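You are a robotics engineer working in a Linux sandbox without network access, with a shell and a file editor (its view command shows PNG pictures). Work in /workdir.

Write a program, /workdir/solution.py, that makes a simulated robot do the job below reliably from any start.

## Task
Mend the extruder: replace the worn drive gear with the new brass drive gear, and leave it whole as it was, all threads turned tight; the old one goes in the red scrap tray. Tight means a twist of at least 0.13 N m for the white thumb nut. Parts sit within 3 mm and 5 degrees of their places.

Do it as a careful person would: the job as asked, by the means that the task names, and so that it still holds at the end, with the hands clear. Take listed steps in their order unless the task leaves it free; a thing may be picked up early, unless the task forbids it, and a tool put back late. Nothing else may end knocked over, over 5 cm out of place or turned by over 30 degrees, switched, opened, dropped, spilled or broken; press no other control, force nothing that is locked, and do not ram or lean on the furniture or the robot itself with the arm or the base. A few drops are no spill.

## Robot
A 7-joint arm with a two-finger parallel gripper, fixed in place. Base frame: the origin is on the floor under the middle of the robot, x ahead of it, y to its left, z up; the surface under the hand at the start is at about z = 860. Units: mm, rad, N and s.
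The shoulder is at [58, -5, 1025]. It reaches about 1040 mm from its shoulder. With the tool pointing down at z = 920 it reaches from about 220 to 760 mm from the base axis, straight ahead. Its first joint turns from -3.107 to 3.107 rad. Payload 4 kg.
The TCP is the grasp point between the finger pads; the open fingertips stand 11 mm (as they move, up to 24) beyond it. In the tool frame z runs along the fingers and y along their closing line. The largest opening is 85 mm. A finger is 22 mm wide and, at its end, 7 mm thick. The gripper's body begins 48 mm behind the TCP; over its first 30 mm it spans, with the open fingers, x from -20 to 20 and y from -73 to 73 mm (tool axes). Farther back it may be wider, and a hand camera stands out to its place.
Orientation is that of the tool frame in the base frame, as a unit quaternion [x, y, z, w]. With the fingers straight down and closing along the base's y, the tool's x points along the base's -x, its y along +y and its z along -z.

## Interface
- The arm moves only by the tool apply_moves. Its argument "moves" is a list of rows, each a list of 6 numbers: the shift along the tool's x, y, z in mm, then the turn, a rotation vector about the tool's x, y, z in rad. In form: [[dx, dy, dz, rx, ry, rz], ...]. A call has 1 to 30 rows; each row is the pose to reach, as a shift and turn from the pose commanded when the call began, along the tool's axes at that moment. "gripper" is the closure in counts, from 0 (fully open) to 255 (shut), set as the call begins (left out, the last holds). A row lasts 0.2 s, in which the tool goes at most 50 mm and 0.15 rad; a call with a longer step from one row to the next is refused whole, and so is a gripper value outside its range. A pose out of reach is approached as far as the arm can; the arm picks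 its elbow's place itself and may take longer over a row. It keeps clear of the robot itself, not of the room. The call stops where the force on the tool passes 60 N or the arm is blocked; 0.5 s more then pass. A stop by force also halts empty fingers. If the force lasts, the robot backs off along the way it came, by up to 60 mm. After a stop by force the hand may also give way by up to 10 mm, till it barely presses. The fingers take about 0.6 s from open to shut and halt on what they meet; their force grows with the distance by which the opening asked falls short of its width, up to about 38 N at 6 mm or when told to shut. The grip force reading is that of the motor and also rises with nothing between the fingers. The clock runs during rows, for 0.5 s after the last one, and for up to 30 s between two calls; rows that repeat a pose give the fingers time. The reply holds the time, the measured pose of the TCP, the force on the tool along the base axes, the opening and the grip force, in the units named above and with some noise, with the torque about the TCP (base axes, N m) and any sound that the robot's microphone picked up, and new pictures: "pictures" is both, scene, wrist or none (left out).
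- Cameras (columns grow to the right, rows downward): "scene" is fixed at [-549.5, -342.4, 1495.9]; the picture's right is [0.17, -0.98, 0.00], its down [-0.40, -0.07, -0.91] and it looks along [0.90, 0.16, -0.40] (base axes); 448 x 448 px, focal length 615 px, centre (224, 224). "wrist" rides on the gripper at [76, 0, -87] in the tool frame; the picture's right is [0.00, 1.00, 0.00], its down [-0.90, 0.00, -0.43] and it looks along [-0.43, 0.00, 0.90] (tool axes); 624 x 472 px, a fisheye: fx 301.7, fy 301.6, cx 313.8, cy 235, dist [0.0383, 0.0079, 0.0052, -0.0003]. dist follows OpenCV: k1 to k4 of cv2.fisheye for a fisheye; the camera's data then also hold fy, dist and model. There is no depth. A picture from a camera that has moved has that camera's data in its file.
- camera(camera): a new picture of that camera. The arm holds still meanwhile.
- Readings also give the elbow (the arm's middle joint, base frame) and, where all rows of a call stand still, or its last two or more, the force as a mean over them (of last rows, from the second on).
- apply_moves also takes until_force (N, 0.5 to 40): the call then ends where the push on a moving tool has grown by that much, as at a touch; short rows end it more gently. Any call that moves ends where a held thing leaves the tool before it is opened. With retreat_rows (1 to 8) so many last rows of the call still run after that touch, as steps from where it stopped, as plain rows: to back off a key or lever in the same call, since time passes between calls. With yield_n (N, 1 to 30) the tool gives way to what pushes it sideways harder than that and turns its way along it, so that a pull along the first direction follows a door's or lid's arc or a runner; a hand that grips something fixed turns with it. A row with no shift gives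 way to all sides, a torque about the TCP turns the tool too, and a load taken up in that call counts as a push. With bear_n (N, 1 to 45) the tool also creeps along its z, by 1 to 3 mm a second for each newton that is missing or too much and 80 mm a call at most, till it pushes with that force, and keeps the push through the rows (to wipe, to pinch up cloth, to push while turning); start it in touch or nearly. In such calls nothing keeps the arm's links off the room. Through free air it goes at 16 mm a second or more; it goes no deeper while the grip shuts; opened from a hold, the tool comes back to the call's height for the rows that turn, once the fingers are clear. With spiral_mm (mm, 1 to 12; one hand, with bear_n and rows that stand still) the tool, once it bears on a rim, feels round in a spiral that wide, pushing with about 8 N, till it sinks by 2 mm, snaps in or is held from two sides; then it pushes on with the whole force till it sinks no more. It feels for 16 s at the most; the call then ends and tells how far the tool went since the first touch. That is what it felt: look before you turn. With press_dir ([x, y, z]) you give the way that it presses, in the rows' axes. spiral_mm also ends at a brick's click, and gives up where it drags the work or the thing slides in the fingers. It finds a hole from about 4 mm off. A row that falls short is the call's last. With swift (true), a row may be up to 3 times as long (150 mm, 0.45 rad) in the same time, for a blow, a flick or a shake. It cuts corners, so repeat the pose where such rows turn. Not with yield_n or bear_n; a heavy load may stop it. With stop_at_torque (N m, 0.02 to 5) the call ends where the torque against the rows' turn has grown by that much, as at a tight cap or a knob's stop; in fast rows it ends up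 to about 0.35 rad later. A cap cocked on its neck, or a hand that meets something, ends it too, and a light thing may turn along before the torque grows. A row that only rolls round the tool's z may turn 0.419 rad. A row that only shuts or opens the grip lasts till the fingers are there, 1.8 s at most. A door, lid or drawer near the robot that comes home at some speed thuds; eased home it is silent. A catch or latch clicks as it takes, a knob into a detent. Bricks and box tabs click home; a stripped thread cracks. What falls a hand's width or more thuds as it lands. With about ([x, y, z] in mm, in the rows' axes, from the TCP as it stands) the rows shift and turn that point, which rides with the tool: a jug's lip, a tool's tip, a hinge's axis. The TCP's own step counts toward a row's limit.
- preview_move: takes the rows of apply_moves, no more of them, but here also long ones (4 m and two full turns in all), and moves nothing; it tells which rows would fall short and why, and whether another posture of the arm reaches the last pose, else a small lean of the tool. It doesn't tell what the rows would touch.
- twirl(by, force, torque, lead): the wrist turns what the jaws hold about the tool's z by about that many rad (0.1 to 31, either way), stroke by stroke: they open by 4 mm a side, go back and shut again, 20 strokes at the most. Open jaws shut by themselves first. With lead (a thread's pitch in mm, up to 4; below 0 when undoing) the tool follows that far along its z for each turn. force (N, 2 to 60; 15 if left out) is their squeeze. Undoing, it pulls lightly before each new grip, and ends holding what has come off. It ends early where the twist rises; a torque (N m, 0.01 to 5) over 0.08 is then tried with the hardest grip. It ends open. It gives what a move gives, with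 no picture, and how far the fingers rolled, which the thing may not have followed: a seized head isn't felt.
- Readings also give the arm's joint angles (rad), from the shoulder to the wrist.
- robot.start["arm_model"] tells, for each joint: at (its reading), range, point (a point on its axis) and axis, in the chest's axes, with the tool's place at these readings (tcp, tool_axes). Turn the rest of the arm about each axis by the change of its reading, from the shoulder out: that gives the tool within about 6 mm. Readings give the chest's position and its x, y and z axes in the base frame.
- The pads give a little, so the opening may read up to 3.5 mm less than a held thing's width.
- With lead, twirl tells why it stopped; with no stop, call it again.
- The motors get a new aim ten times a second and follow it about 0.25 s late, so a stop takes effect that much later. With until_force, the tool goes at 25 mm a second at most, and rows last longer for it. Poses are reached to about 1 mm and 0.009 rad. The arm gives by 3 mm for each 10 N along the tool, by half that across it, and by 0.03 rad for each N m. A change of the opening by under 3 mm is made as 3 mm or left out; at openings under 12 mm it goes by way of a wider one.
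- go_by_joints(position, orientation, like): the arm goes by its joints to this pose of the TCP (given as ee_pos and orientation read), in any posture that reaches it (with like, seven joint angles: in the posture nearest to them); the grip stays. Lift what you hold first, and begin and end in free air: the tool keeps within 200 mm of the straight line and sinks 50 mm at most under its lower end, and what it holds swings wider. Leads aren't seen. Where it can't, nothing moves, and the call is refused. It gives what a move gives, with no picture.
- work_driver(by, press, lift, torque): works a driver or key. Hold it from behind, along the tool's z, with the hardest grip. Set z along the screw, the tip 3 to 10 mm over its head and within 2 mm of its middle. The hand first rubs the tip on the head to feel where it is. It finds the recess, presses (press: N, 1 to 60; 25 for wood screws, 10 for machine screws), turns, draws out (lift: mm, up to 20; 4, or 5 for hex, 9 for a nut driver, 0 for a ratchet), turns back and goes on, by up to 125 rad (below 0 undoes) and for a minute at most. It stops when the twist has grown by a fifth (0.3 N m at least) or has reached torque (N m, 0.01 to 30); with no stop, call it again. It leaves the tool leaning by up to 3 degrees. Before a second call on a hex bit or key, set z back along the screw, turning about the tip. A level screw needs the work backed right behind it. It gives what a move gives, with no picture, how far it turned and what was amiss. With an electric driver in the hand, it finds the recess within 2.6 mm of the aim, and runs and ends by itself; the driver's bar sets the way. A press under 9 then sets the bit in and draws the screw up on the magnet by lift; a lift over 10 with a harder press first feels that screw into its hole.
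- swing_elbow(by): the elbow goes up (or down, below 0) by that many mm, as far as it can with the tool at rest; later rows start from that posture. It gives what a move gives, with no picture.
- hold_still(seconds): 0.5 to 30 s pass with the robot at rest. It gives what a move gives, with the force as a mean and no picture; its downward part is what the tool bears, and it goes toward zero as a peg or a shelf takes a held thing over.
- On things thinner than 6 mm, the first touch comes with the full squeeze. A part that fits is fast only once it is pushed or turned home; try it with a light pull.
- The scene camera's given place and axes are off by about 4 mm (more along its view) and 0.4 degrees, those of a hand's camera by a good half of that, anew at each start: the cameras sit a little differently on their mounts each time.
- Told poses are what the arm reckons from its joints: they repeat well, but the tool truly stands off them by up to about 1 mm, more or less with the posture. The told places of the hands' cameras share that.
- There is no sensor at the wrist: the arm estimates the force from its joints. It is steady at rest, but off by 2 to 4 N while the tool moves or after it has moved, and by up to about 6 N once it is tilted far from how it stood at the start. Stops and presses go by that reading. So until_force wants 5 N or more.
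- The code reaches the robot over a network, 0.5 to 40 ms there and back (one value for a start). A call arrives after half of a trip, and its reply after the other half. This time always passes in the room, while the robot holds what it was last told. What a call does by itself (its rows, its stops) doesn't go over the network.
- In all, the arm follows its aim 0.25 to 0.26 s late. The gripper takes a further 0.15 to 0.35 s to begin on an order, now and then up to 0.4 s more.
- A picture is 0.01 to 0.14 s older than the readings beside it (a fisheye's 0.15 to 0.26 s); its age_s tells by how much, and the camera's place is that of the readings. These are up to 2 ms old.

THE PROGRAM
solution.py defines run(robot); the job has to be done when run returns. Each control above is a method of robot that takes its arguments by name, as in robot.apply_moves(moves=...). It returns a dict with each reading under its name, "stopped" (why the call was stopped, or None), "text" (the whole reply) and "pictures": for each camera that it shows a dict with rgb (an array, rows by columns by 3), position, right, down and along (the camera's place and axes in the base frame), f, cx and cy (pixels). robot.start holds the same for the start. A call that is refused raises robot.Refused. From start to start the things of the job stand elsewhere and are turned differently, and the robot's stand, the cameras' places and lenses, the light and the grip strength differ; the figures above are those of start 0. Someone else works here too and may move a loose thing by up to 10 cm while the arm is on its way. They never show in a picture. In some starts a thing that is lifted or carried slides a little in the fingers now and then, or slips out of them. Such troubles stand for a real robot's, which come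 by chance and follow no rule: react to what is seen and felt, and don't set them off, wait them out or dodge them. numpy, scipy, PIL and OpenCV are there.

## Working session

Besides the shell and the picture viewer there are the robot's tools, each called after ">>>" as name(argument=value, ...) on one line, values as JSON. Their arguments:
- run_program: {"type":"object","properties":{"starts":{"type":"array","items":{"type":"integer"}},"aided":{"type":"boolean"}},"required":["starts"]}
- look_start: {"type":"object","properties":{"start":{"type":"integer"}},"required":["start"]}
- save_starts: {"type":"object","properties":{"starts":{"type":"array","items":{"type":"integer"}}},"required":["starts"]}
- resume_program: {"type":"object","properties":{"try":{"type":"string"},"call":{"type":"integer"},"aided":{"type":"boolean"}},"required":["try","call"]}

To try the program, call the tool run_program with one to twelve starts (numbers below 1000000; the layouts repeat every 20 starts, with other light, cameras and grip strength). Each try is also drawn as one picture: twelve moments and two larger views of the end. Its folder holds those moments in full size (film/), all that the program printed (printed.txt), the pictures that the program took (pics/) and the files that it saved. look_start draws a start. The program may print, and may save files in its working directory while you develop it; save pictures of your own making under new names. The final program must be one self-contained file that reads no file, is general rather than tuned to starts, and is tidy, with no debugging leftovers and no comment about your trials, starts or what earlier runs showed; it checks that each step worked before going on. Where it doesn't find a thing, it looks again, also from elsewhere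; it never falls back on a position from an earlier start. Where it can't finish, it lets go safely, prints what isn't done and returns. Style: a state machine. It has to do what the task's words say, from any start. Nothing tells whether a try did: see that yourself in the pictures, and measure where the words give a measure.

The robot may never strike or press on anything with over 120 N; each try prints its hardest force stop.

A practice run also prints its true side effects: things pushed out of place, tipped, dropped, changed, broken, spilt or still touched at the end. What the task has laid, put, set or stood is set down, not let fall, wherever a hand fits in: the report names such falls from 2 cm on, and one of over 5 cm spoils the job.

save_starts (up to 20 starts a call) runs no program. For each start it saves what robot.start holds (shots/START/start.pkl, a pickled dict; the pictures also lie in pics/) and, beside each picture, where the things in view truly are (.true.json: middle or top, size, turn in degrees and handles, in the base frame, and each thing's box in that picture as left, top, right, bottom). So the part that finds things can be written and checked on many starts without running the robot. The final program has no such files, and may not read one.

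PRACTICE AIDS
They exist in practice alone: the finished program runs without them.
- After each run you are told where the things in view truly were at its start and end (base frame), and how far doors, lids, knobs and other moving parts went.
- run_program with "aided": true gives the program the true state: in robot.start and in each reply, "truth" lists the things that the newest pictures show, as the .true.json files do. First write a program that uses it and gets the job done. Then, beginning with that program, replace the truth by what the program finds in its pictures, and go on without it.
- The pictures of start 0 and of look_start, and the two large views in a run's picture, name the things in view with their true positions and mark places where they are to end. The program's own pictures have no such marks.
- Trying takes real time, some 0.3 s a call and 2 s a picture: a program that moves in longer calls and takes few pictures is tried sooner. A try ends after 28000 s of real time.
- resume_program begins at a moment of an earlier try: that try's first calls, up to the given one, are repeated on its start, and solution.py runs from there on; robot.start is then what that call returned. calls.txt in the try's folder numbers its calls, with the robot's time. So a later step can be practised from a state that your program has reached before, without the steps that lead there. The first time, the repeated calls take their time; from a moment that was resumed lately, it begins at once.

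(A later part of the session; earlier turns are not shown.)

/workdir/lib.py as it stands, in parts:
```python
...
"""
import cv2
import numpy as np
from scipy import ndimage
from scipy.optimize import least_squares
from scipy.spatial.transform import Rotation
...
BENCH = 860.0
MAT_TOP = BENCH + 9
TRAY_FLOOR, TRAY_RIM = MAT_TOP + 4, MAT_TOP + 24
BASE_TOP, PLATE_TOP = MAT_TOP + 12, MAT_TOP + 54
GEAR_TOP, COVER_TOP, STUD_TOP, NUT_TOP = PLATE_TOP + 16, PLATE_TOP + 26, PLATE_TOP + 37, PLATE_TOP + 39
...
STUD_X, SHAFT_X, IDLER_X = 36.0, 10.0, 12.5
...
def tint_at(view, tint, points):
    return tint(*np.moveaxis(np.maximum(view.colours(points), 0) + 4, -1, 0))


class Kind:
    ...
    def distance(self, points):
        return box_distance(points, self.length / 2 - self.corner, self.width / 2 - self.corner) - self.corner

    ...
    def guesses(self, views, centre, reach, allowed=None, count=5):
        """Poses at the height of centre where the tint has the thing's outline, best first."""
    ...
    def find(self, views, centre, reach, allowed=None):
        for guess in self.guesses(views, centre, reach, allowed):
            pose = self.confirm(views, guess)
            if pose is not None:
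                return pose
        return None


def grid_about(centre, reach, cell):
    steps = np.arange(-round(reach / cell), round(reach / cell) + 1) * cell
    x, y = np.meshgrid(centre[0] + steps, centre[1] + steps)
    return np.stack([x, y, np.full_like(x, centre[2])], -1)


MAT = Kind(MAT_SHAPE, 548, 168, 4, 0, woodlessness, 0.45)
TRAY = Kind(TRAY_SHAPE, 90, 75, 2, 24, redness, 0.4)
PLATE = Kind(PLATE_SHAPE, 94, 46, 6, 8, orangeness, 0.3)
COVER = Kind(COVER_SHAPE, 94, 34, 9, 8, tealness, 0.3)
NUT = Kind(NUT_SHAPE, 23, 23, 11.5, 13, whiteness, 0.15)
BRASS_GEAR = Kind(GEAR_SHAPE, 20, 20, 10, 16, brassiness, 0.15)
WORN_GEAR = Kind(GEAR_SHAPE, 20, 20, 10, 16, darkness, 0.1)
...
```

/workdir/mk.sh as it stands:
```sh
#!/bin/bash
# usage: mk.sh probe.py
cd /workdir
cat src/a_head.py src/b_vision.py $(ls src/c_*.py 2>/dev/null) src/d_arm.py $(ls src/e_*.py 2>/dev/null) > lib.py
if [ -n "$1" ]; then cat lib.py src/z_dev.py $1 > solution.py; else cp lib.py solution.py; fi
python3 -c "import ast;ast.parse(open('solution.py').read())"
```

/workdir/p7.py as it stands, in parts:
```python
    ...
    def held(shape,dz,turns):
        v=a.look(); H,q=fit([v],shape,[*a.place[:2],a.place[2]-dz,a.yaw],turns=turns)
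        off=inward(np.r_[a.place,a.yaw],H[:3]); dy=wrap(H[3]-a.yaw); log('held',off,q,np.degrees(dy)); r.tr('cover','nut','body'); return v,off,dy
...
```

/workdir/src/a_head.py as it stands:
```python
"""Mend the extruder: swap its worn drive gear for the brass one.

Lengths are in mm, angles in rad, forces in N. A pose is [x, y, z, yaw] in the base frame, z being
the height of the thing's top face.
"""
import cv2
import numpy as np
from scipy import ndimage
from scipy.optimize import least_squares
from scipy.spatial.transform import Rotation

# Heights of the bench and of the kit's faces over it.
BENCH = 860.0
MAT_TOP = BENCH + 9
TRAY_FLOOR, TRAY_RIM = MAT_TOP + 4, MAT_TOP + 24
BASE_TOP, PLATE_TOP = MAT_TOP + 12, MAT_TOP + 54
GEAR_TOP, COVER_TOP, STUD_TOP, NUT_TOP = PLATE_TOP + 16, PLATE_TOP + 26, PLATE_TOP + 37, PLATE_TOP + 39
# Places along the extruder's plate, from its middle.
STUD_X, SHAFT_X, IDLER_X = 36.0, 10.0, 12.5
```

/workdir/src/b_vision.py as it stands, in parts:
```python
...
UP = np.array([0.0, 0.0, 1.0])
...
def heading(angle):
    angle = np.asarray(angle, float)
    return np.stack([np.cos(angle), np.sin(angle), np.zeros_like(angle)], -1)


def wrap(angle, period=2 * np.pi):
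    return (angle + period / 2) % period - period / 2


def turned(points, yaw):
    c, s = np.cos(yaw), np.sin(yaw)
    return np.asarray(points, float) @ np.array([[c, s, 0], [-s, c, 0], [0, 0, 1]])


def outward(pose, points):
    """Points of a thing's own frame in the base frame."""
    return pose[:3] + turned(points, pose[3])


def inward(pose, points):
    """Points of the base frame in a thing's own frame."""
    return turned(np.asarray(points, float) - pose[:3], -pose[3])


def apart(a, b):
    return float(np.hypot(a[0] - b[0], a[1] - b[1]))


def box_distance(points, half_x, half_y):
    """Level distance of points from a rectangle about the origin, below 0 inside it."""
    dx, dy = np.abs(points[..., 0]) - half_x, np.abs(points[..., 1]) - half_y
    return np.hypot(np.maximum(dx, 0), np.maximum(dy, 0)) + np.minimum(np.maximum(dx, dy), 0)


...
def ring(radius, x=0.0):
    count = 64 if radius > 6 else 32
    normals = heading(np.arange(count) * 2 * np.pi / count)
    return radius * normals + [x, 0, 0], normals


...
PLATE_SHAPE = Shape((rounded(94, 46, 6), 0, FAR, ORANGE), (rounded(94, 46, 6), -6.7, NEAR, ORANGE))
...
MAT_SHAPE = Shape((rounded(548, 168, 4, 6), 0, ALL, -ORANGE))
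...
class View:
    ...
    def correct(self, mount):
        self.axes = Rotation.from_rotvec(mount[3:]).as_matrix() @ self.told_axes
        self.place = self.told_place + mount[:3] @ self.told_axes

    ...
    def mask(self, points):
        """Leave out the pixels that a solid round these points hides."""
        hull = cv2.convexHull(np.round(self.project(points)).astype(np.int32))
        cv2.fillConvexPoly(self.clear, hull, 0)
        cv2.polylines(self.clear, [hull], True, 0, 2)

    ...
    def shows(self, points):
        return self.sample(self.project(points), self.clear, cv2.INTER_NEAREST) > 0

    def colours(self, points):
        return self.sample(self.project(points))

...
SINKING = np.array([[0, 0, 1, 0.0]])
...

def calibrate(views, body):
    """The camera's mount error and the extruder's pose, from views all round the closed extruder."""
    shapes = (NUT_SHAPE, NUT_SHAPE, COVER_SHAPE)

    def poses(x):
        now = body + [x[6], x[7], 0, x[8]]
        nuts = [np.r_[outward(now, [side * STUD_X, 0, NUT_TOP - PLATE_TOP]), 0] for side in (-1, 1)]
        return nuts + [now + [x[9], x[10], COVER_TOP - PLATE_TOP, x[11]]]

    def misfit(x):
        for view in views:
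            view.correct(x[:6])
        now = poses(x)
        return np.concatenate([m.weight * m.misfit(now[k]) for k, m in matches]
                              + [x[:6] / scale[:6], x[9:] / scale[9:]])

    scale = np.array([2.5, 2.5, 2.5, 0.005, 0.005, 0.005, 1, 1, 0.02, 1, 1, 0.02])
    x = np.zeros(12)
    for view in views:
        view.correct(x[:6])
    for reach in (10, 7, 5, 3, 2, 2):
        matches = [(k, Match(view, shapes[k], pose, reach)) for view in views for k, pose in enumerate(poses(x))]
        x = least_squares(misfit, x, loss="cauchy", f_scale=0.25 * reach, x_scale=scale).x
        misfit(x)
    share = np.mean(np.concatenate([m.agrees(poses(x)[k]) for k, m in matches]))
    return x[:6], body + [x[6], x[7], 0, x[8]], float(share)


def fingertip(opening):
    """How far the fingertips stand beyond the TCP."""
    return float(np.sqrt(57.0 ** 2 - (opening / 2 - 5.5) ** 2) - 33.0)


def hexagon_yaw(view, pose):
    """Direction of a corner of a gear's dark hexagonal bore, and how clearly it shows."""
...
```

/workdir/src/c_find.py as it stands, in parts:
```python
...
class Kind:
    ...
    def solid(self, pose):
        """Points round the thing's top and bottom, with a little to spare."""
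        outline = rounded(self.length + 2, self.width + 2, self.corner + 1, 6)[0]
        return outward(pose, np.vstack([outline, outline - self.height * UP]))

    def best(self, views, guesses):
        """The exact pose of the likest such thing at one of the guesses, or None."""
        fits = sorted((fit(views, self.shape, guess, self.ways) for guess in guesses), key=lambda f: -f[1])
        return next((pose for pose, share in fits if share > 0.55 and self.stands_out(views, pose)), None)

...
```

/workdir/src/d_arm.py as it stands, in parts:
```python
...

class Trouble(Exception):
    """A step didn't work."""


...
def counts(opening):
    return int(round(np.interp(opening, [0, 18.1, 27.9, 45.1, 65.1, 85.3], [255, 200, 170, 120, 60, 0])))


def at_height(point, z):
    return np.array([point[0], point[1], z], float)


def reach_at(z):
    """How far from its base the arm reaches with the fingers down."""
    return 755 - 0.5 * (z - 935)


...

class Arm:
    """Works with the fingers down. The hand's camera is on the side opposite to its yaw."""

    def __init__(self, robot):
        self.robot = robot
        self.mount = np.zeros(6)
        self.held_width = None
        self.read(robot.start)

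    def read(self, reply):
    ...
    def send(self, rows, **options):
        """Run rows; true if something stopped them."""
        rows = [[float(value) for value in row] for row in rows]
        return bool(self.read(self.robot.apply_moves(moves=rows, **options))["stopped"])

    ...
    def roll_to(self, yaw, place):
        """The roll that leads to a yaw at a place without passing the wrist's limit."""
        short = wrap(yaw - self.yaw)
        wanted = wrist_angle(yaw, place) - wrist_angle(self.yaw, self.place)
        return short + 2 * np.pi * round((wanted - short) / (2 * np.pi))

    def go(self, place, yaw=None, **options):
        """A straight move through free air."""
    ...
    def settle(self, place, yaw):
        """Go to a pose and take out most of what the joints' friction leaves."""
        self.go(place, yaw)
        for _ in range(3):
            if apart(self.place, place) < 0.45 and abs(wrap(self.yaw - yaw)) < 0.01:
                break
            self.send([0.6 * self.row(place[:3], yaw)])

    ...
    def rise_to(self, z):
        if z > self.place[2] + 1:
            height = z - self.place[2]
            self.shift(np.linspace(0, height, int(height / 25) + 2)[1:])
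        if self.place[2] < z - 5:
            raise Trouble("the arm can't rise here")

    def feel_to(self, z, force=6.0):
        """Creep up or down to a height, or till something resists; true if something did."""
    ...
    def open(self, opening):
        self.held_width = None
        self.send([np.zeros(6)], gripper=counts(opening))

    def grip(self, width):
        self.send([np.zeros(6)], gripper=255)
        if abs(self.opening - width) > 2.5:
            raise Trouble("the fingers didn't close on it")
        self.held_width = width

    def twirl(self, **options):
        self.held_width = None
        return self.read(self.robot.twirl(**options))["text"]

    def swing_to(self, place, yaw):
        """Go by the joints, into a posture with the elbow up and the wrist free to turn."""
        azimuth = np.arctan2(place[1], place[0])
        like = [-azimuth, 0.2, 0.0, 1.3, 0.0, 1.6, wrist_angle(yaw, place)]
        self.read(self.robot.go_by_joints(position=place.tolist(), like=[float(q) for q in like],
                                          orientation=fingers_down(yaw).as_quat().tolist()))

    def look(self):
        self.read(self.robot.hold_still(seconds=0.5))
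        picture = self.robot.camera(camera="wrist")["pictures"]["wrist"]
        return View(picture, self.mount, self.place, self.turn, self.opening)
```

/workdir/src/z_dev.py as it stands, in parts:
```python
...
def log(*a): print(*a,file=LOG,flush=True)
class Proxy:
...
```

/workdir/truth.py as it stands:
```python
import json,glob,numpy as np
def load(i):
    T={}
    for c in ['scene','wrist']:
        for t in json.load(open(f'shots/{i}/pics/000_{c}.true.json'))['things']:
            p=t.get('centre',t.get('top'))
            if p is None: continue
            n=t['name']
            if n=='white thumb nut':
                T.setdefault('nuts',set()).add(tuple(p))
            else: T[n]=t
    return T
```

```bash
cd /workdir && python3 - <<'E'
import pickle,numpy as np
from truth import *
o=[];r=[]
for i in range(20):
    st=pickle.load(open(f'shots/{i}/start.pkl','rb')); o.append(st['chest position']+st['arm_model']['point'][0]+st['ee_pos'])
    r.append(max(np.hypot(n[0]-60,n[1]) for n in load(i).get('nuts',[(0,0)])))
print(np.min(o,0),np.max(o,0),np.round(r))
s=open('src/d_arm.py').read()
a=s.index('def reach_at'); b=s.index('class Arm')
s=s[:a]+'''def spare_reach(place):
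    """How much farther out the arm could hold the TCP, with the fingers down."""
    offset = np.asarray(place)[..., :3] - SHOULDER
    return np.sqrt(730.0 ** 2 - (offset[..., 2] + 310) ** 2) - np.hypot(offset[..., 0], offset[..., 1])


def azimuth(place):
    return np.arctan2(place[..., 1] - SHOULDER[1], place[..., 0] - SHOULDER[0])


def within_reach(place):
    return place[:3] + min(spare_reach(place), 0) * heading(azimuth(place))


def wrist_angle(yaw, place):
    """How far a yaw of the hand at a place is from the middle of the wrist's range."""
    return wrap(yaw - azimuth(place) + np.pi)


'''+s[b:]
s=s.replace('''        azimuth = np.arctan2(place[1], place[0])
        like = [-azimuth, 0.2''','''        like = [azimuth(place), 0.2''')
s=s.replace('''class Trouble(Exception):''','''SHOULDER = np.array([60.0, 0.0, 1025.0])


class Trouble(Exception):''')
open('src/d_arm.py','w').write(s)
E
cat > src/e_1scene.py <<'E'


# ---------------------------------------------------------------- what stands where

class Part:
    """A part of the extruder. depth is how far under the TCP its top is held."""

    def __init__(self, name, kind, seat_x, seat_top, depth, mounted=True):
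        self.name, self.kind, self.depth = name, kind, depth
        self.seat_x, self.seat_top = seat_x, seat_top
        self.opening = kind.width + 13
        self.mounted = mounted
        self.pose = None
        self.finished = False


def underside(boxes):
    """Points that cover level boxes, each given as x from, x to, half its width in y, z."""
    return np.array([(x, y, z) for x0, x1, half, z in boxes
                     for x in np.linspace(x0, x1, int((x1 - x0) / 9) + 2)
                     for y in np.linspace(-half, half, int(2 * half / 9) + 2)])


def hand_underside(opening):
    half = opening / 2
    return underside([(-11, 11, half + 9, -fingertip(opening)), (-14, 14, half + 24, -8), (-20, 20, half + 34, 18),
                      (-22, 22, 70, 44), (-45, 45, 45, 70), (-105, -40, 45, 68)])


def load_underside(part):
    kind = part.kind
    return underside([(-kind.length / 2, kind.length / 2, kind.width / 2, -part.depth - kind.height)])


class Scene:
    """The kit as last seen. The board's y points away from the robot, to the leaflet."""

    def __init__(self):
        self.board = self.body = self.tray = None
        self.clutter = np.zeros((0, 3))
        self.nuts = [Part("first thumb nut", NUT, -STUD_X, NUT_TOP, 14.5),
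                     Part("second thumb nut", NUT, STUD_X, NUT_TOP, 14.5)]
        self.cover = Part("cover", COVER, 0.0, COVER_TOP, 16.0)
        self.worn = Part("worn gear", WORN_GEAR, None, GEAR_TOP, 11.5)
        self.brass = Part("brass gear", BRASS_GEAR, None, GEAR_TOP, 11.0, mounted=False)
        self.parts = [*self.nuts, self.cover, self.worn, self.brass]

    def on_body(self, x, z, y=0.0):
        return np.r_[at_height(outward(self.body, [x, y, 0]), z), self.body[3]]

    def on_board(self, x, y, z):
        return np.r_[at_height(outward(self.board, [x, y, 0]), z), self.board[3]]

    def seat(self, part):
        return self.on_body(part.seat_x, part.seat_top)

    def over_board(self, points, margin=0.0):
        return MAT.distance(inward(self.board, points)) < margin

    def blocks(self, without=None):
        """What stands on the bench, as boxes: pose of the top face, half length, half width."""
        yield self.board, 280, 90
        yield self.on_body(0, BASE_TOP), 60, 42
        yield self.on_body(0, PLATE_TOP), 47, 23
        yield self.on_body(0, GEAR_TOP + 3), 9, 58
        yield self.on_body(0, GEAR_TOP + 2), 24, 11
        if self.cover.mounted:
            yield self.seat(self.cover), 47, 17
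        for nut in self.nuts:
            half = 11.5 if nut.mounted else 5
            yield self.seat(nut), half, half
        if self.tray is not None:
            yield self.tray - [0, 0, TRAY_RIM - TRAY_FLOOR, 0], 45, 37.5
            for side in (-1, 1):
                yield np.r_[outward(self.tray, [side * 43.5, 0, 0]), self.tray[3]], 1.5, 37.5
                yield np.r_[outward(self.tray, [0, side * 36, 0]), self.tray[3]], 45, 1.5
        for part in self.parts:
            if part.pose is not None and part is not without:
                yield part.pose, part.kind.length / 2, part.kind.width / 2

    def ground(self, points, margin=0.0, without=None):
        """The height of the highest thing within a margin of each point."""
        behind = inward(self.board, points)[..., 1] + margin - 105
        height = BENCH + np.clip(2.3 * behind, 0, 245)
        for pose, half_x, half_y in self.blocks(without):
            near = box_distance(inward(pose, points), half_x, half_y) < margin
            height = np.where(near, np.maximum(height, pose[2]), height)
        return height

    def lowest(self, places, yaw, points, margin, without=None):
        """The lowest TCP, over each place, at which these points of the hand touch nothing."""
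        spread = np.asarray(places)[..., None, :3] + turned(points, yaw)
        return np.max(self.ground(spread, margin, without) - points[:, 2], axis=-1)

    def note_clutter(self, views):
        """Note where none of the views shows bare mat, though no part is known to stand there."""
        points = grid_about(self.board, 290, 3)
        points = points[self.over_board(points) & (self.ground(points, 4) == MAT_TOP)][None]
        bare = np.zeros(points.shape[1], bool)
        for view in views:
            rgb, shown = view.colours(points)[0] + 4, view.shows(points)[0]
            if shown.sum() > 100:
                ratio = rgb / np.median(rgb[shown], axis=0)
                bare |= shown & (np.ptp(ratio, axis=1) < 0.2 * ratio.max(1)) & (ratio.min(1) < 1.35)
        self.clutter = points[0, ~bare]

    def parking_place(self, part):
        """A pose of the part on bare mat near the extruder, with room round it for the hand."""
        kind = part.kind
        hand, load = hand_underside(part.opening), load_underside(part)
        low = np.vstack([load, hand[hand[:, 2] < -15]])
        z = MAT_TOP + kind.height + part.depth
        places = grid_about(at_height(self.board, z), 290, 8).reshape(-1, 3)
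        places = places[self.over_board(places, -20) & (spare_reach(places + 80 * UP) > 5)]
        costs = np.linalg.norm(places - at_height(self.body, z), axis=1)
        for other in self.parts:
            if other.pose is not None and other is not part:
                costs += 3 * np.maximum(45 - other.kind.distance(inward(other.pose, places)), 0)
        clutter = cKDTree(np.vstack([self.clutter[:, :2], SHOULDER[:2]]))
        for margin in (12, 8, 5):
            choices = []
            for turn in (0, -np.pi / 2, np.pi / 2, np.pi):
                yaw = self.board[3] + turn
                feet = places[:, None] + turned(low, yaw)
                free = (self.over_board(feet, -margin / 2).all(1) & (np.abs(wrist_angle(yaw, places)) < 2.7)
                        & (clutter.query(feet[..., :2])[0].min(1) > margin / 2 + 3))
                free[free] = self.lowest(places[free], yaw, np.vstack([hand, load]), margin, part) < z + 0.1
                choices += [(cost + 40 * abs(turn), *place, yaw) for cost, place in zip(costs[free], places[free])]
            if choices:
                return np.array(min(choices)[1:]) - [0, 0, part.depth, 0]
        raise Trouble("there is no free place on the mat")

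    def grasp_yaw(self, part, yaws):
        """The first of these yaws at which the open hand has room to take the part, else the best."""
        place = part.pose[:3] + part.depth * UP
        hand = hand_underside(part.opening)
        yaws = [yaw for yaw in yaws if abs(wrist_angle(yaw, place)) < 2.8]
        for margin in (5, 2, -1):
            for yaw in yaws:
                if self.lowest(place, yaw, hand, margin, part) < place[2] + 0.5:
                    return yaw
        return min(yaws, key=lambda yaw: self.lowest(place, yaw, hand, -1, part))

    def find_loose(self, part, views, near, reach):
        """Where the part stands upright, on whatever level face is under it."""
        twins = [p for p in self.parts if p is not part and p.kind.shape is part.kind.shape]
        taken = [self.seat(p) if p.mounted else p.pose for p in twins if p.mounted or p.pose is not None]

        def allowed(tops):
            free = self.over_board(tops, 45) & (np.abs(self.ground(tops, 0, part) - floor) < 0.5)
            for pose in taken:
                free &= np.linalg.norm(tops - pose[:3], axis=-1) > 15
            return free

        for floor in (MAT_TOP, BENCH, TRAY_FLOOR, BASE_TOP, PLATE_TOP, COVER_TOP):
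            start = np.r_[near[:2], floor + part.kind.height, near[3]]
            pose = part.kind.find(views, start, reach, allowed)
            if pose is not None and allowed(pose[:3]):
                return pose
        return None
E
sed -i 's/^from scipy.optimize import least_squares/from scipy.optimize import least_squares\nfrom scipy.spatial import cKDTree/; s/^import cv2/from collections import Counter\nfrom enum import Enum\n\nimport cv2/' src/a_head.py
cat > src/e_2job.py <<'E'


# ---------------------------------------------------------------- the job

State = Enum("State", "SURVEY CALIBRATE CHOOSE UNSCREW LIFT_OFF PARK SCRAP SEARCH PICK_UP PUT_ON "
                      "SCREW_DOWN TIGHTEN RECOVER INSPECT GIVE_UP END")

CRUISE = NUT_TOP + 40
PITCH = 1.0
TIGHT = 0.13
TWIST_AIM = 0.2
TRIES_PER_PART = 10


class Job:
    """The state machine: each state is the method of its name, and returns the next state."""

    def __init__(self, robot):
        self.robot, self.arm, self.scene = robot, Arm(robot), Scene()
        self.surveys = []
        self.calibrated = self.inspected = False
        self.part = None
        self.grasp = None
        self.troubles = Counter()
        self.last_trouble = None

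    def run(self):
        state = State.SURVEY
        while state is not State.END:
            state = self.step(state)
        self.report()

    def step(self, state):
        try:
            return getattr(self, state.name.lower())()
        except (Trouble, self.robot.Refused) as trouble:
            self.last_trouble = f"{self.part.name if self.part else 'kit'}: {trouble}"
            print(f"{state.name}, {self.last_trouble}")
            self.troubles[self.part] += 1
            if isinstance(trouble, Dropped):
                self.part.mounted, self.part.pose = False, None
                self.lost_at = self.arm.pose
            if state is State.GIVE_UP:
                return State.END
            return State.RECOVER if self.troubles[self.part] < TRIES_PER_PART else State.GIVE_UP

    # ---- moving and looking

    def fly(self, pose, z=CRUISE, opening=None):
        """Over everything to a height above a pose, or as near to that as the arm reaches."""
        arm = self.arm
        goal = within_reach(at_height(pose, max(z, CRUISE)))
        if apart(arm.place, pose) > 8 or abs(wrap(arm.yaw - pose[3])) > 0.1:
            arm.rise_to(CRUISE)
            arm.go(goal, pose[3], **({} if opening is None else {"gripper": counts(opening)}))
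        elif opening is not None and abs(arm.opening - opening) > 3:
            arm.open(opening)
        if abs(arm.place[2] - z) > 2:
            arm.go(within_reach(at_height(pose, z)), pose[3])

    def carry(self, pose):
        """Take the held part to above a pose of the hand, low wherever nothing is in the way."""
        arm, part = self.arm, self.part
        points = np.vstack([hand_underside(part.opening), load_underside(part)])
        low = TRAY_RIM + 8 + part.kind.height + part.depth
        high = NUT_TOP + 8 + part.kind.height + part.depth
        start, first, roll = arm.place, arm.yaw, arm.roll_to(pose[3], pose[:3])
        count = int(max(apart(start, pose) / 8, abs(roll) / 0.08)) + 1
        path = np.linspace(np.r_[start, first], np.r_[pose[:3], first + roll], count + 1)
        needed = np.array([self.scene.lowest(p[:3], p[3], points, 14, part) + 6 for p in path])
        blocked = np.flatnonzero(needed > low)
        legs = [(count, low)]
        if len(blocked):
            legs = [(blocked[0] - 1, low), (min(blocked[-1] + 1, count), max(high, needed.max())), (count, low)]
        reached = -1
        for end, z in legs:
            if end > max(reached, 0) or (end == count > reached):
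                if z > arm.place[2]:
                    arm.rise_to(z)
                elif z < arm.place[2] - 10:
                    arm.go(at_height(arm.place, z))
                arm.go(at_height(path[end], z), path[end][3])
                reached = end

    def held_pose(self):
        return np.r_[outward(self.arm.pose, self.grasp[:3]), self.arm.yaw + self.grasp[3]]

    def look_past_load(self):
        view = self.arm.look()
        if self.arm.held_width:
            view.mask(self.part.kind.solid(self.held_pose()))
        return view

    def locate_extruder(self):
        """Measure the extruder's pose by its plate, from above; look wider if it isn't there."""
        scene = self.scene
        ahead = 70 if self.arm.held_width else 20
        for z, aside in ((CRUISE, 0), (CRUISE + 60, 0), (CRUISE, 0), (CRUISE + 90, -50), (CRUISE, 0), (CRUISE, 0)):
            self.fly(scene.on_body(ahead, z, aside), z, None if self.arm.held_width else 46)
            view = self.look_past_load()
            pose, share = fit([view], PLATE_SHAPE, scene.body)
            if share > 0.6:
                moved, scene.body = apart(pose, scene.body), pose
                if z == CRUISE and moved < 10:
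                    return view
                continue
            kind, top = (COVER, COVER_TOP) if scene.cover.mounted else (PLATE, PLATE_TOP)
            for guess in kind.guesses([view], scene.on_body(0, top), 200, scene.over_board, count=1):
                scene.body = np.r_[at_height(guess, PLATE_TOP), pose[3] + wrap(guess[3] - pose[3], np.pi)]
        raise Trouble("the extruder isn't to be seen")

    def height_over_seat(self, part):
        """How far the part stands above its seat, as seen from close by; None if it isn't there."""
        seat = self.scene.seat(part)
        self.fly(seat, NUT_TOP + 34 if part.kind is NUT else NUT_TOP + 24)
        view = self.arm.look()
        body, share = fit([view], PLATE_SHAPE, self.scene.body)
        if share > 0.6:
            self.scene.body = body
        starts = [self.scene.seat(part) + [0, 0, height, 0] for height in (0, 5, 10)]
        pose = max((fit([view], part.kind.shape, start, SINKING) for start in starts), key=lambda f: f[1])[0]
        found = part.kind.best([view], [pose])
        return pose[2] - part.seat_top if found is not None and apart(found, pose) < 2 else None

    def close_on(self, pose, yaw):
        """Come down round the part at a pose and grip it."""
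        arm, part = self.arm, self.part
        z = pose[2] + part.depth
        arm.settle(at_height(pose, pose[2] + 28), yaw)
        if arm.feel_to(z) and arm.place[2] > z + 2.5:
            raise Trouble("the fingers met something on the way down")
        arm.grip(part.kind.width)
        self.grasp = np.r_[inward(arm.pose, pose[:3]) * [1, 0, 1], wrap(pose[3] - arm.yaw)]

    def draw_off(self, z):
        """Lift the held part off its stud or shaft, without taking the extruder along."""
        if self.arm.feel_to(z, force=8.0) and self.arm.place[2] < z - 4:
            self.arm.open(self.part.opening)
            raise Trouble("it doesn't come off")
        self.part.mounted = False

    def set_down(self, floor):
        """Lower the held part till it stands on a level face, and let go."""
        arm, part = self.arm, self.part
        z = floor + part.kind.height - self.grasp[2]
        touched = arm.feel_to(z - 4)
        if touched and arm.place[2] > z + 7:
            self.scene.clutter = np.vstack([self.scene.clutter, at_height(arm.place, floor)])
            raise Trouble("something is in the way under it")
        part.pose = np.r_[at_height(self.held_pose(), floor + part.kind.height), self.held_pose()[3]]
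        self.lost_at = part.pose
        arm.open(part.kind.width + 10)
        arm.rise_to(part.pose[2] + 45)
        part.pose = part.kind.find([arm.look()], part.pose, 10)
        if part.pose is None:
            raise Trouble("it isn't where it was set down")

    # ---- the states

    def survey(self):
        """Find the board, and on it the extruder."""
        arm, scene = self.arm, self.scene
        views = []
        for bearing in np.radians([-22, -45, 5]):
            arm.rise_to(1200)
            arm.swing_to(at_height(SHOULDER + 450 * heading(bearing), 1200), bearing - 2.0)
            views.append(arm.look())
            for guess in MAT.guesses(views, at_height(arm.place, MAT_TOP), 480, count=1):
                away = np.cos(guess[3] + np.pi / 2 - azimuth(guess)) > 0
                scene.board = fit(views, MAT_SHAPE, guess + [0, 0, 0, 0 if away else np.pi])[0]
                self.surveys = views[:]
                for x in (220, 40, -140):
                    arm.go(within_reach(scene.on_board(x, -20, 1110)), scene.board[3])
                    self.surveys.append(arm.look())
                centre = scene.on_board(0, 0, COVER_TOP - COVER.height / 2)
                for cover in COVER.guesses(self.surveys[-2:], centre, 330, scene.over_board, count=1):
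                    yaw = scene.board[3] + wrap(cover[3] - scene.board[3], np.pi)
                    scene.body = np.r_[at_height(cover, PLATE_TOP), yaw]
                    return State.CALIBRATE
        raise Trouble("the kit isn't to be seen")

    def calibrate(self):
        """Learn how the camera sits on the hand, then place the rest of the kit."""
        arm, scene = self.arm, self.scene
        self.fly(scene.on_body(0, 0), CRUISE + 55)
        views = [arm.look()]
        scene.body, share = fit(views, PLATE_SHAPE, scene.body, reaches=(12, 8, 5, 3, 2))
        middle = azimuth(scene.body) + np.pi
        for yaw in (scene.body[3], middle + 2.3, middle + 0.8, middle - 0.8, middle - 2.3):
            arm.go(at_height(scene.body, CRUISE), yaw)
            views.append(arm.look())
        mount, body, share = solve_mount(views, scene.body)
        if share < 0.55:
            raise Trouble("the extruder doesn't look as it should")
        arm.mount, scene.body = mount, body
        for view in self.surveys:
            view.correct(mount)
        board = MAT.guesses(self.surveys, scene.board, 400, count=1)[0]
        board[3] = scene.board[3] + wrap(board[3] - scene.board[3], np.pi)
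        scene.board = fit(self.surveys, MAT_SHAPE, board)[0]
        views = self.surveys[-3:]
        scene.tray = TRAY.find(views, scene.on_board(0, 0, TRAY_RIM), 300, lambda p: scene.over_board(p, 45))
        scene.brass.pose = scene.find_loose(scene.brass, views, scene.board, 300)
        if scene.tray is None or scene.brass.pose is None:
            raise Trouble("the tray or the brass gear isn't to be seen")
        scene.note_clutter(self.surveys)
        self.calibrated = True
        return State.CHOOSE

    def next_part(self):
        scene = self.scene
        for part in scene.parts:
            if not part.mounted and not part.finished and (part.pose is None or part.pose[2] > PLATE_TOP):
                return part
        if not scene.worn.finished:
            return next((part for part in scene.parts if part.mounted), scene.worn)
        return next((part for part in (scene.brass, scene.cover, *scene.nuts) if not part.finished), None)

    def destination(self):
        """Where the held part goes: it is parked unless all that lies under it is in place."""
        scene, part = self.scene, self.part
        if part is scene.worn:
            return State.SCRAP
        order = [scene.worn, scene.brass, scene.cover, *scene.nuts]
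        return State.PUT_ON if all(p.finished for p in order[:order.index(part)]) else State.PARK

    def choose(self):
        self.part = part = self.next_part()
        if part is None:
            return State.INSPECT
        if not part.mounted:
            return State.SEARCH if part.pose is None else State.PICK_UP
        if part.kind is NUT:
            return State.SCREW_DOWN if self.scene.cover.finished else State.UNSCREW
        return State.LIFT_OFF

    def unscrew(self):
        arm, nut = self.arm, self.part
        self.locate_extruder()
        seat = self.scene.seat(nut)
        self.fly(seat, CRUISE, nut.opening)
        self.close_on(seat, seat[3])
        for _ in range(4):
            if "come off" in arm.twirl(by=-31, force=20 + 20 * min(self.troubles[nut], 2), lead=-PITCH):
                arm.grip(nut.kind.width)
                self.draw_off(STUD_TOP + 5 + nut.kind.height + nut.depth)
                return self.destination()
        raise Trouble("it doesn't leave its thread")

    def lift_off(self):
        scene, part = self.scene, self.part
        view = self.locate_extruder()
        if part.seat_x is None:
            idlers = [tint_at(view, redness, outward(scene.on_body(side * IDLER_X, GEAR_TOP - 5), ring(6.8)[0])).mean()
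                      for side in (-1, 1)]
            if abs(idlers[0] - idlers[1]) < 0.1:
                raise Trouble("it can't be told from the idler")
            scene.worn.seat_x = scene.brass.seat_x = SHAFT_X if idlers[0] > idlers[1] else -SHAFT_X
        seat = scene.seat(part)
        self.fly(seat, CRUISE, part.opening)
        self.close_on(seat, seat[3])
        self.draw_off((STUD_TOP if part is scene.cover else GEAR_TOP + 2) + 4 + part.kind.height + part.depth)
        return self.destination()

    def park(self):
        pose = self.scene.parking_place(self.part)
        self.carry(pose)
        self.set_down(MAT_TOP)
        return State.CHOOSE

    def scrap(self):
        scene = self.scene
        for z in (TRAY_RIM + 60, CRUISE + 60, TRAY_RIM + 60, CRUISE + 100, TRAY_RIM + 60):
            self.carry(scene.tray)
            self.arm.go(within_reach(at_height(scene.tray, z)))
            tray = TRAY.find([self.look_past_load()], scene.tray, 130, lambda p: scene.over_board(p, 45))
            if tray is not None:
                moved, scene.tray = apart(tray, scene.tray), tray
                if moved < 6:
                    self.arm.go(at_height(tray, TRAY_RIM + 30), tray[3])
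                    self.set_down(TRAY_FLOOR)
                    self.part.finished = True
                    return State.CHOOSE
        raise Trouble("the tray isn't to be seen")

    def search(self):
        """Look for a part where it was lost, then all along the board."""
        scene, part = self.scene, self.part
        x, y, _ = inward(scene.board, self.lost_at[:3])
        lookouts = [(x + 25, y, CRUISE, 0), (x - 25, y, CRUISE + 50, np.pi)]
        lookouts += [(x, y, CRUISE + 60, 0) for y in (-50, 40) for x in (-170, -20, 130, 280)]
        for x, y, z, turn in lookouts:
            lookout = scene.on_board(x, np.clip(y, -90, 60), z) + [0, 0, 0, turn]
            self.fly(lookout, z, 70)
            part.pose = scene.find_loose(part, [self.arm.look()], np.r_[lookout[:3], self.lost_at[3]], 160)
            if part.pose is not None:
                return State.CHOOSE
        raise Trouble("it isn't to be seen")

    def pick_up(self):
        arm, scene, part = self.arm, self.scene, self.part
        turns = np.radians([0, -30, 30, -60, 60, -90, 90, -120, 120, -150, 150, 180])
        yaws = scene.board[3] + turns if part.kind.round else [part.pose[3], part.pose[3] + np.pi]
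        hand = hand_underside(part.opening)
        for _ in range(5):
            yaw = scene.grasp_yaw(part, yaws)
            z = max(part.pose[2] + 32, scene.lowest(part.pose[:3], yaw, hand, 10, part) + 6)
            self.fly(np.r_[part.pose[:3], yaw], z, part.opening)
            view = arm.look()
            self.lost_at, part.pose = part.pose, scene.find_loose(part, [view], part.pose, 30)
            if part.pose is None:
                return State.SEARCH
            if apart(part.pose, arm.place) < 8:
                break
        if part is scene.brass:
            part.pose[3] = scene.body[3] + wrap(hexagon_yaw(view, part.pose)[0] - scene.body[3], np.pi / 3)
            yaws = part.pose[3] + np.radians([0, -60, 60, -120, 120, 180])
        elif part is scene.cover:
            yaws = [part.pose[3], part.pose[3] + np.pi]
        yaw = scene.grasp_yaw(part, yaws)
        if abs(wrap(yaw - arm.yaw)) > 0.6:
            self.fly(np.r_[part.pose[:3], yaw], CRUISE)
        self.close_on(part.pose, yaw)
        view = arm.look()
        pose = part.kind.best([view], [self.held_pose()])
        if pose is not None:
            if part is scene.brass:
                pose[3] = arm.yaw + wrap(hexagon_yaw(view, pose)[0] - arm.yaw, np.pi / 3)
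            self.grasp = np.r_[inward(arm.pose, pose[:3]), wrap(pose[3] - arm.yaw)]
        if part.kind is NUT:
            self.grasp[3] = 0.0
        part.pose = None
        return self.destination()

    def aim(self):
        """The pose of the hand at which the held part is in its seat."""
        seat = self.scene.seat(self.part)
        yaw = seat[3] - self.grasp[3]
        return np.r_[seat[:3] - turned(self.grasp[:3], yaw), yaw]

    def put_on(self):
        arm, scene, part = self.arm, self.scene, self.part
        entry = (GEAR_TOP + 2 if part is scene.brass else STUD_TOP) + part.kind.height - part.seat_top
        home = entry - 4.7 if part.kind is NUT else 0.0
        self.carry(self.aim())
        for attempt in range(3):
            arm.go(self.aim() + [0, 0, entry + 6, 0], self.aim()[3])
            view = arm.look()
            pose, share = fit([view], part.kind.shape, self.held_pose(), SINKING, reaches=(12, 8, 5, 3, 2))
            if share < 0.45:
                raise Trouble("it has shifted in the fingers")
            self.grasp[2] = pose[2] - arm.place[2]
            view.mask(part.kind.solid(pose))
            body, share = fit([view], PLATE_SHAPE, scene.body)
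            if attempt or share < 0.55 or apart(body, scene.body) > 1.2:
                self.locate_extruder()
                self.fly(self.aim(), self.aim()[2] + entry + 6)
            aim = self.aim()
            arm.settle(aim + [0, 0, entry + 3, 0], aim[3])
            arm.feel_to(aim[2] + home - 3)
            if arm.place[2] > aim[2] + home + 2:
                arm.send([np.zeros(6)] * 2, bear_n=8, spiral_mm=2 + attempt)
            if arm.place[2] > aim[2] + home + 2 and part is scene.brass:
                arm.roll(np.radians([2, 4, 6, 3, 0, -3, -6, -3, 0]), bear_n=8)
            if arm.place[2] < aim[2] + home + 2:
                break
            arm.feel_to(aim[2] + entry + 4, force=8.0)
        else:
            raise Trouble("it doesn't go on")
        part.mounted = True
        if part.kind is NUT:
            return State.SCREW_DOWN
        arm.open(part.opening)
        self.check_seated(part)
        part.finished = True
        return State.CHOOSE

    def check_seated(self, part):
        height = self.height_over_seat(part)
        if height is None:
            part.mounted, part.pose, self.lost_at = False, None, self.scene.seat(part)
            raise Trouble("it isn't in its seat")
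        if abs(height) > 2.2:
            raise Trouble(f"it stands {height:.1f} mm over its seat")

    def screw_down(self):
        arm, nut = self.arm, self.part
        if not arm.held_width:
            self.locate_extruder()
            seat = self.scene.seat(nut) + [0, 0, max(self.height_over_seat(nut) or 0.0, 0.0), 0]
            self.fly(seat, CRUISE, nut.opening)
            self.close_on(seat, seat[3])
        for _ in range(2):
            if "stopped" in arm.twirl(by=31, force=20, torque=TWIST_AIM, lead=PITCH):
                break
        arm.open(nut.opening)
        arm.rise_to(CRUISE)
        self.locate_extruder()
        self.check_seated(nut)
        return State.TIGHTEN

    def tighten(self):
        """Measure the twist that the nut resists with, turning on in small steps till it is enough."""
        arm, nut = self.arm, self.part
        idle, twists = [], []
        for _ in range(8):
            arm.roll([-0.035])
            idle.append(arm.twist)
        self.close_on(self.scene.seat(nut), arm.yaw)
        for _ in range(10):
            arm.roll([0.035])
            twists.append(arm.twist - np.mean(idle))
            if len(twists) >= 4 and np.mean(twists[-4:]) > TWIST_AIM:
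                break
        arm.open(nut.opening)
        arm.rise_to(CRUISE)
        twist = np.convolve(twists, np.full(4, 0.25), "valid").max()
        if twist < TIGHT:
            raise Trouble(f"it resists with only {twist:.2f} N m")
        print(f"{nut.name}: tight at {twist:.2f} N m")
        nut.finished = True
        return State.CHOOSE

    def recover(self):
        """Get the hand free: a held part goes on the mat, and all is looked at anew."""
        if not self.calibrated:
            return State.SURVEY
        if self.arm.held_width:
            return State.PARK
        self.arm.open(max(self.arm.opening, self.part.opening if self.part else 40))
        self.arm.rise_to(CRUISE)
        return State.CHOOSE

    def inspect(self):
        scene = self.scene
        self.locate_extruder()
        for self.part in (scene.cover, *scene.nuts):
            self.part.finished = False
            self.check_seated(self.part)
            self.part.finished = True
        self.fly(scene.on_body(0, 0), CRUISE + 70)
        self.inspected = True
        return State.END

    def give_up(self):
        arm = self.arm
        if arm.held_width:
            self.park()
        arm.open(max(arm.opening, 40))
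        arm.rise_to(CRUISE)
        return State.END

    def report(self):
        scene = self.scene
        aims = [(scene.worn, "in the scrap tray"), (scene.brass, "on the shaft"), (scene.cover, "back on")]
        aims += [(nut, "back on and tight") for nut in scene.nuts]
        for part, aim in aims:
            if not part.finished:
                print(f"Not done: the {part.name} isn't {aim}.")
        print("The extruder is mended." if self.inspected else f"Gave up. {self.last_trouble}")


def run(robot):
    Job(robot).run()
E
sed -i 's/^def calibrate(views, body)/def solve_mount(views, body)/' src/b_vision.py
cat > dev.py <<'E'
def P(p): return None if p is None else np.r_[p[:3],np.degrees(p[3])].round(1)
_fit=fit
def fit(views,shape,pose,*a,**k):
    p,q=_fit(views,shape,pose,*a,**k)
    if sys._getframe(1).f_code.co_name not in ('<genexpr>',): log('   fit',sys._getframe(1).f_code.co_name,P(pose),'->',P(p),round(q,2))
    return p,q
_print=print
def print(*a):
    log('PRINT',*a)
    _print(*a)
class DevJob(Job):
    def step(s,state):
        log('STATE',state.name,s.part.name if s.part else '','t',s.robot.last['t'],'call',s.robot.n,'grasp',P(s.grasp),'pose',P(s.part.pose) if s.part else '','body',P(s.scene.body))
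        d=dict(s.__dict__); d.pop('robot'); a=dict(d.pop('arm').__dict__); a.pop('robot')
        if state is State.CHOOSE and s.surveys: s.surveys=[]; d['surveys']=[]
        if not s.surveys:
            pickle.dump(freeze(s,state),open('state_%03d.pkl'%s.robot.n,'wb'))
        return super().step(state)
    def height_over_seat(s,part):
        h=super().height_over_seat(part); log('   height',part.name,h); return h
def freeze(s,state):
    sc=s.scene
    return dict(state=state.name,mount=s.arm.mount,held=s.arm.held_width,grasp=s.grasp,lost=getattr(s,'lost_at',None),part=sc.parts.index(s.part) if s.part else None,
      scene={k:getattr(sc,k) for k in('board','body','tray','clutter')},parts=[{k:v for k,v in p.__dict__.items() if k in('seat_x','mounted','pose','finished')} for p in sc.parts])
def thaw(s,d):
    s.arm.mount=np.array(d['mount']); s.arm.held_width=d['held']; s.grasp=d['grasp']; s.lost_at=d['lost']; s.calibrated=True
    s.scene.__dict__.update(d['scene'])
    for p,x in zip(s.scene.parts,d['parts']): p.__dict__.update(x)
    s.part=None if d['part'] is None else s.scene.parts[d['part']]
    return State[d['state']]
RESUME=None
STOP=None
def run(robot):
    r=Proxy(robot); j=DevJob(r); r.mount=lambda:j.arm.mount
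    state=thaw(j,pickle.loads(RESUME)) if RESUME else State.SURVEY
    while state is not State.END:
        if STOP and STOP(j,state): return
        state=j.step(state)
    j.report()
E
./mk.sh dev.py; echo "STOP=lambda j,s:s is State.UNSCREW" >> solution.py; python3 -c "import lib"; wc -l lib.py
```

```text
[-2.0000e-01 -1.0000e-01  1.0246e+03  6.0000e+01  0.0000e+00 -1.2840e+02
  1.1320e+02 -3.7190e+02  1.1034e+03] [ 2.0000e-01  1.0000e-01  1.0251e+03  6.0000e+01  0.0000e+00 -1.2840e+02
  4.5900e+02  1.6360e+02  1.2161e+03] [584. 503. 576. 519. 657. 641. 536. 569. 553. 453. 393. 536. 439. 648.
 627. 543. 562. 507. 495. 561.]
1192 lib.py
```

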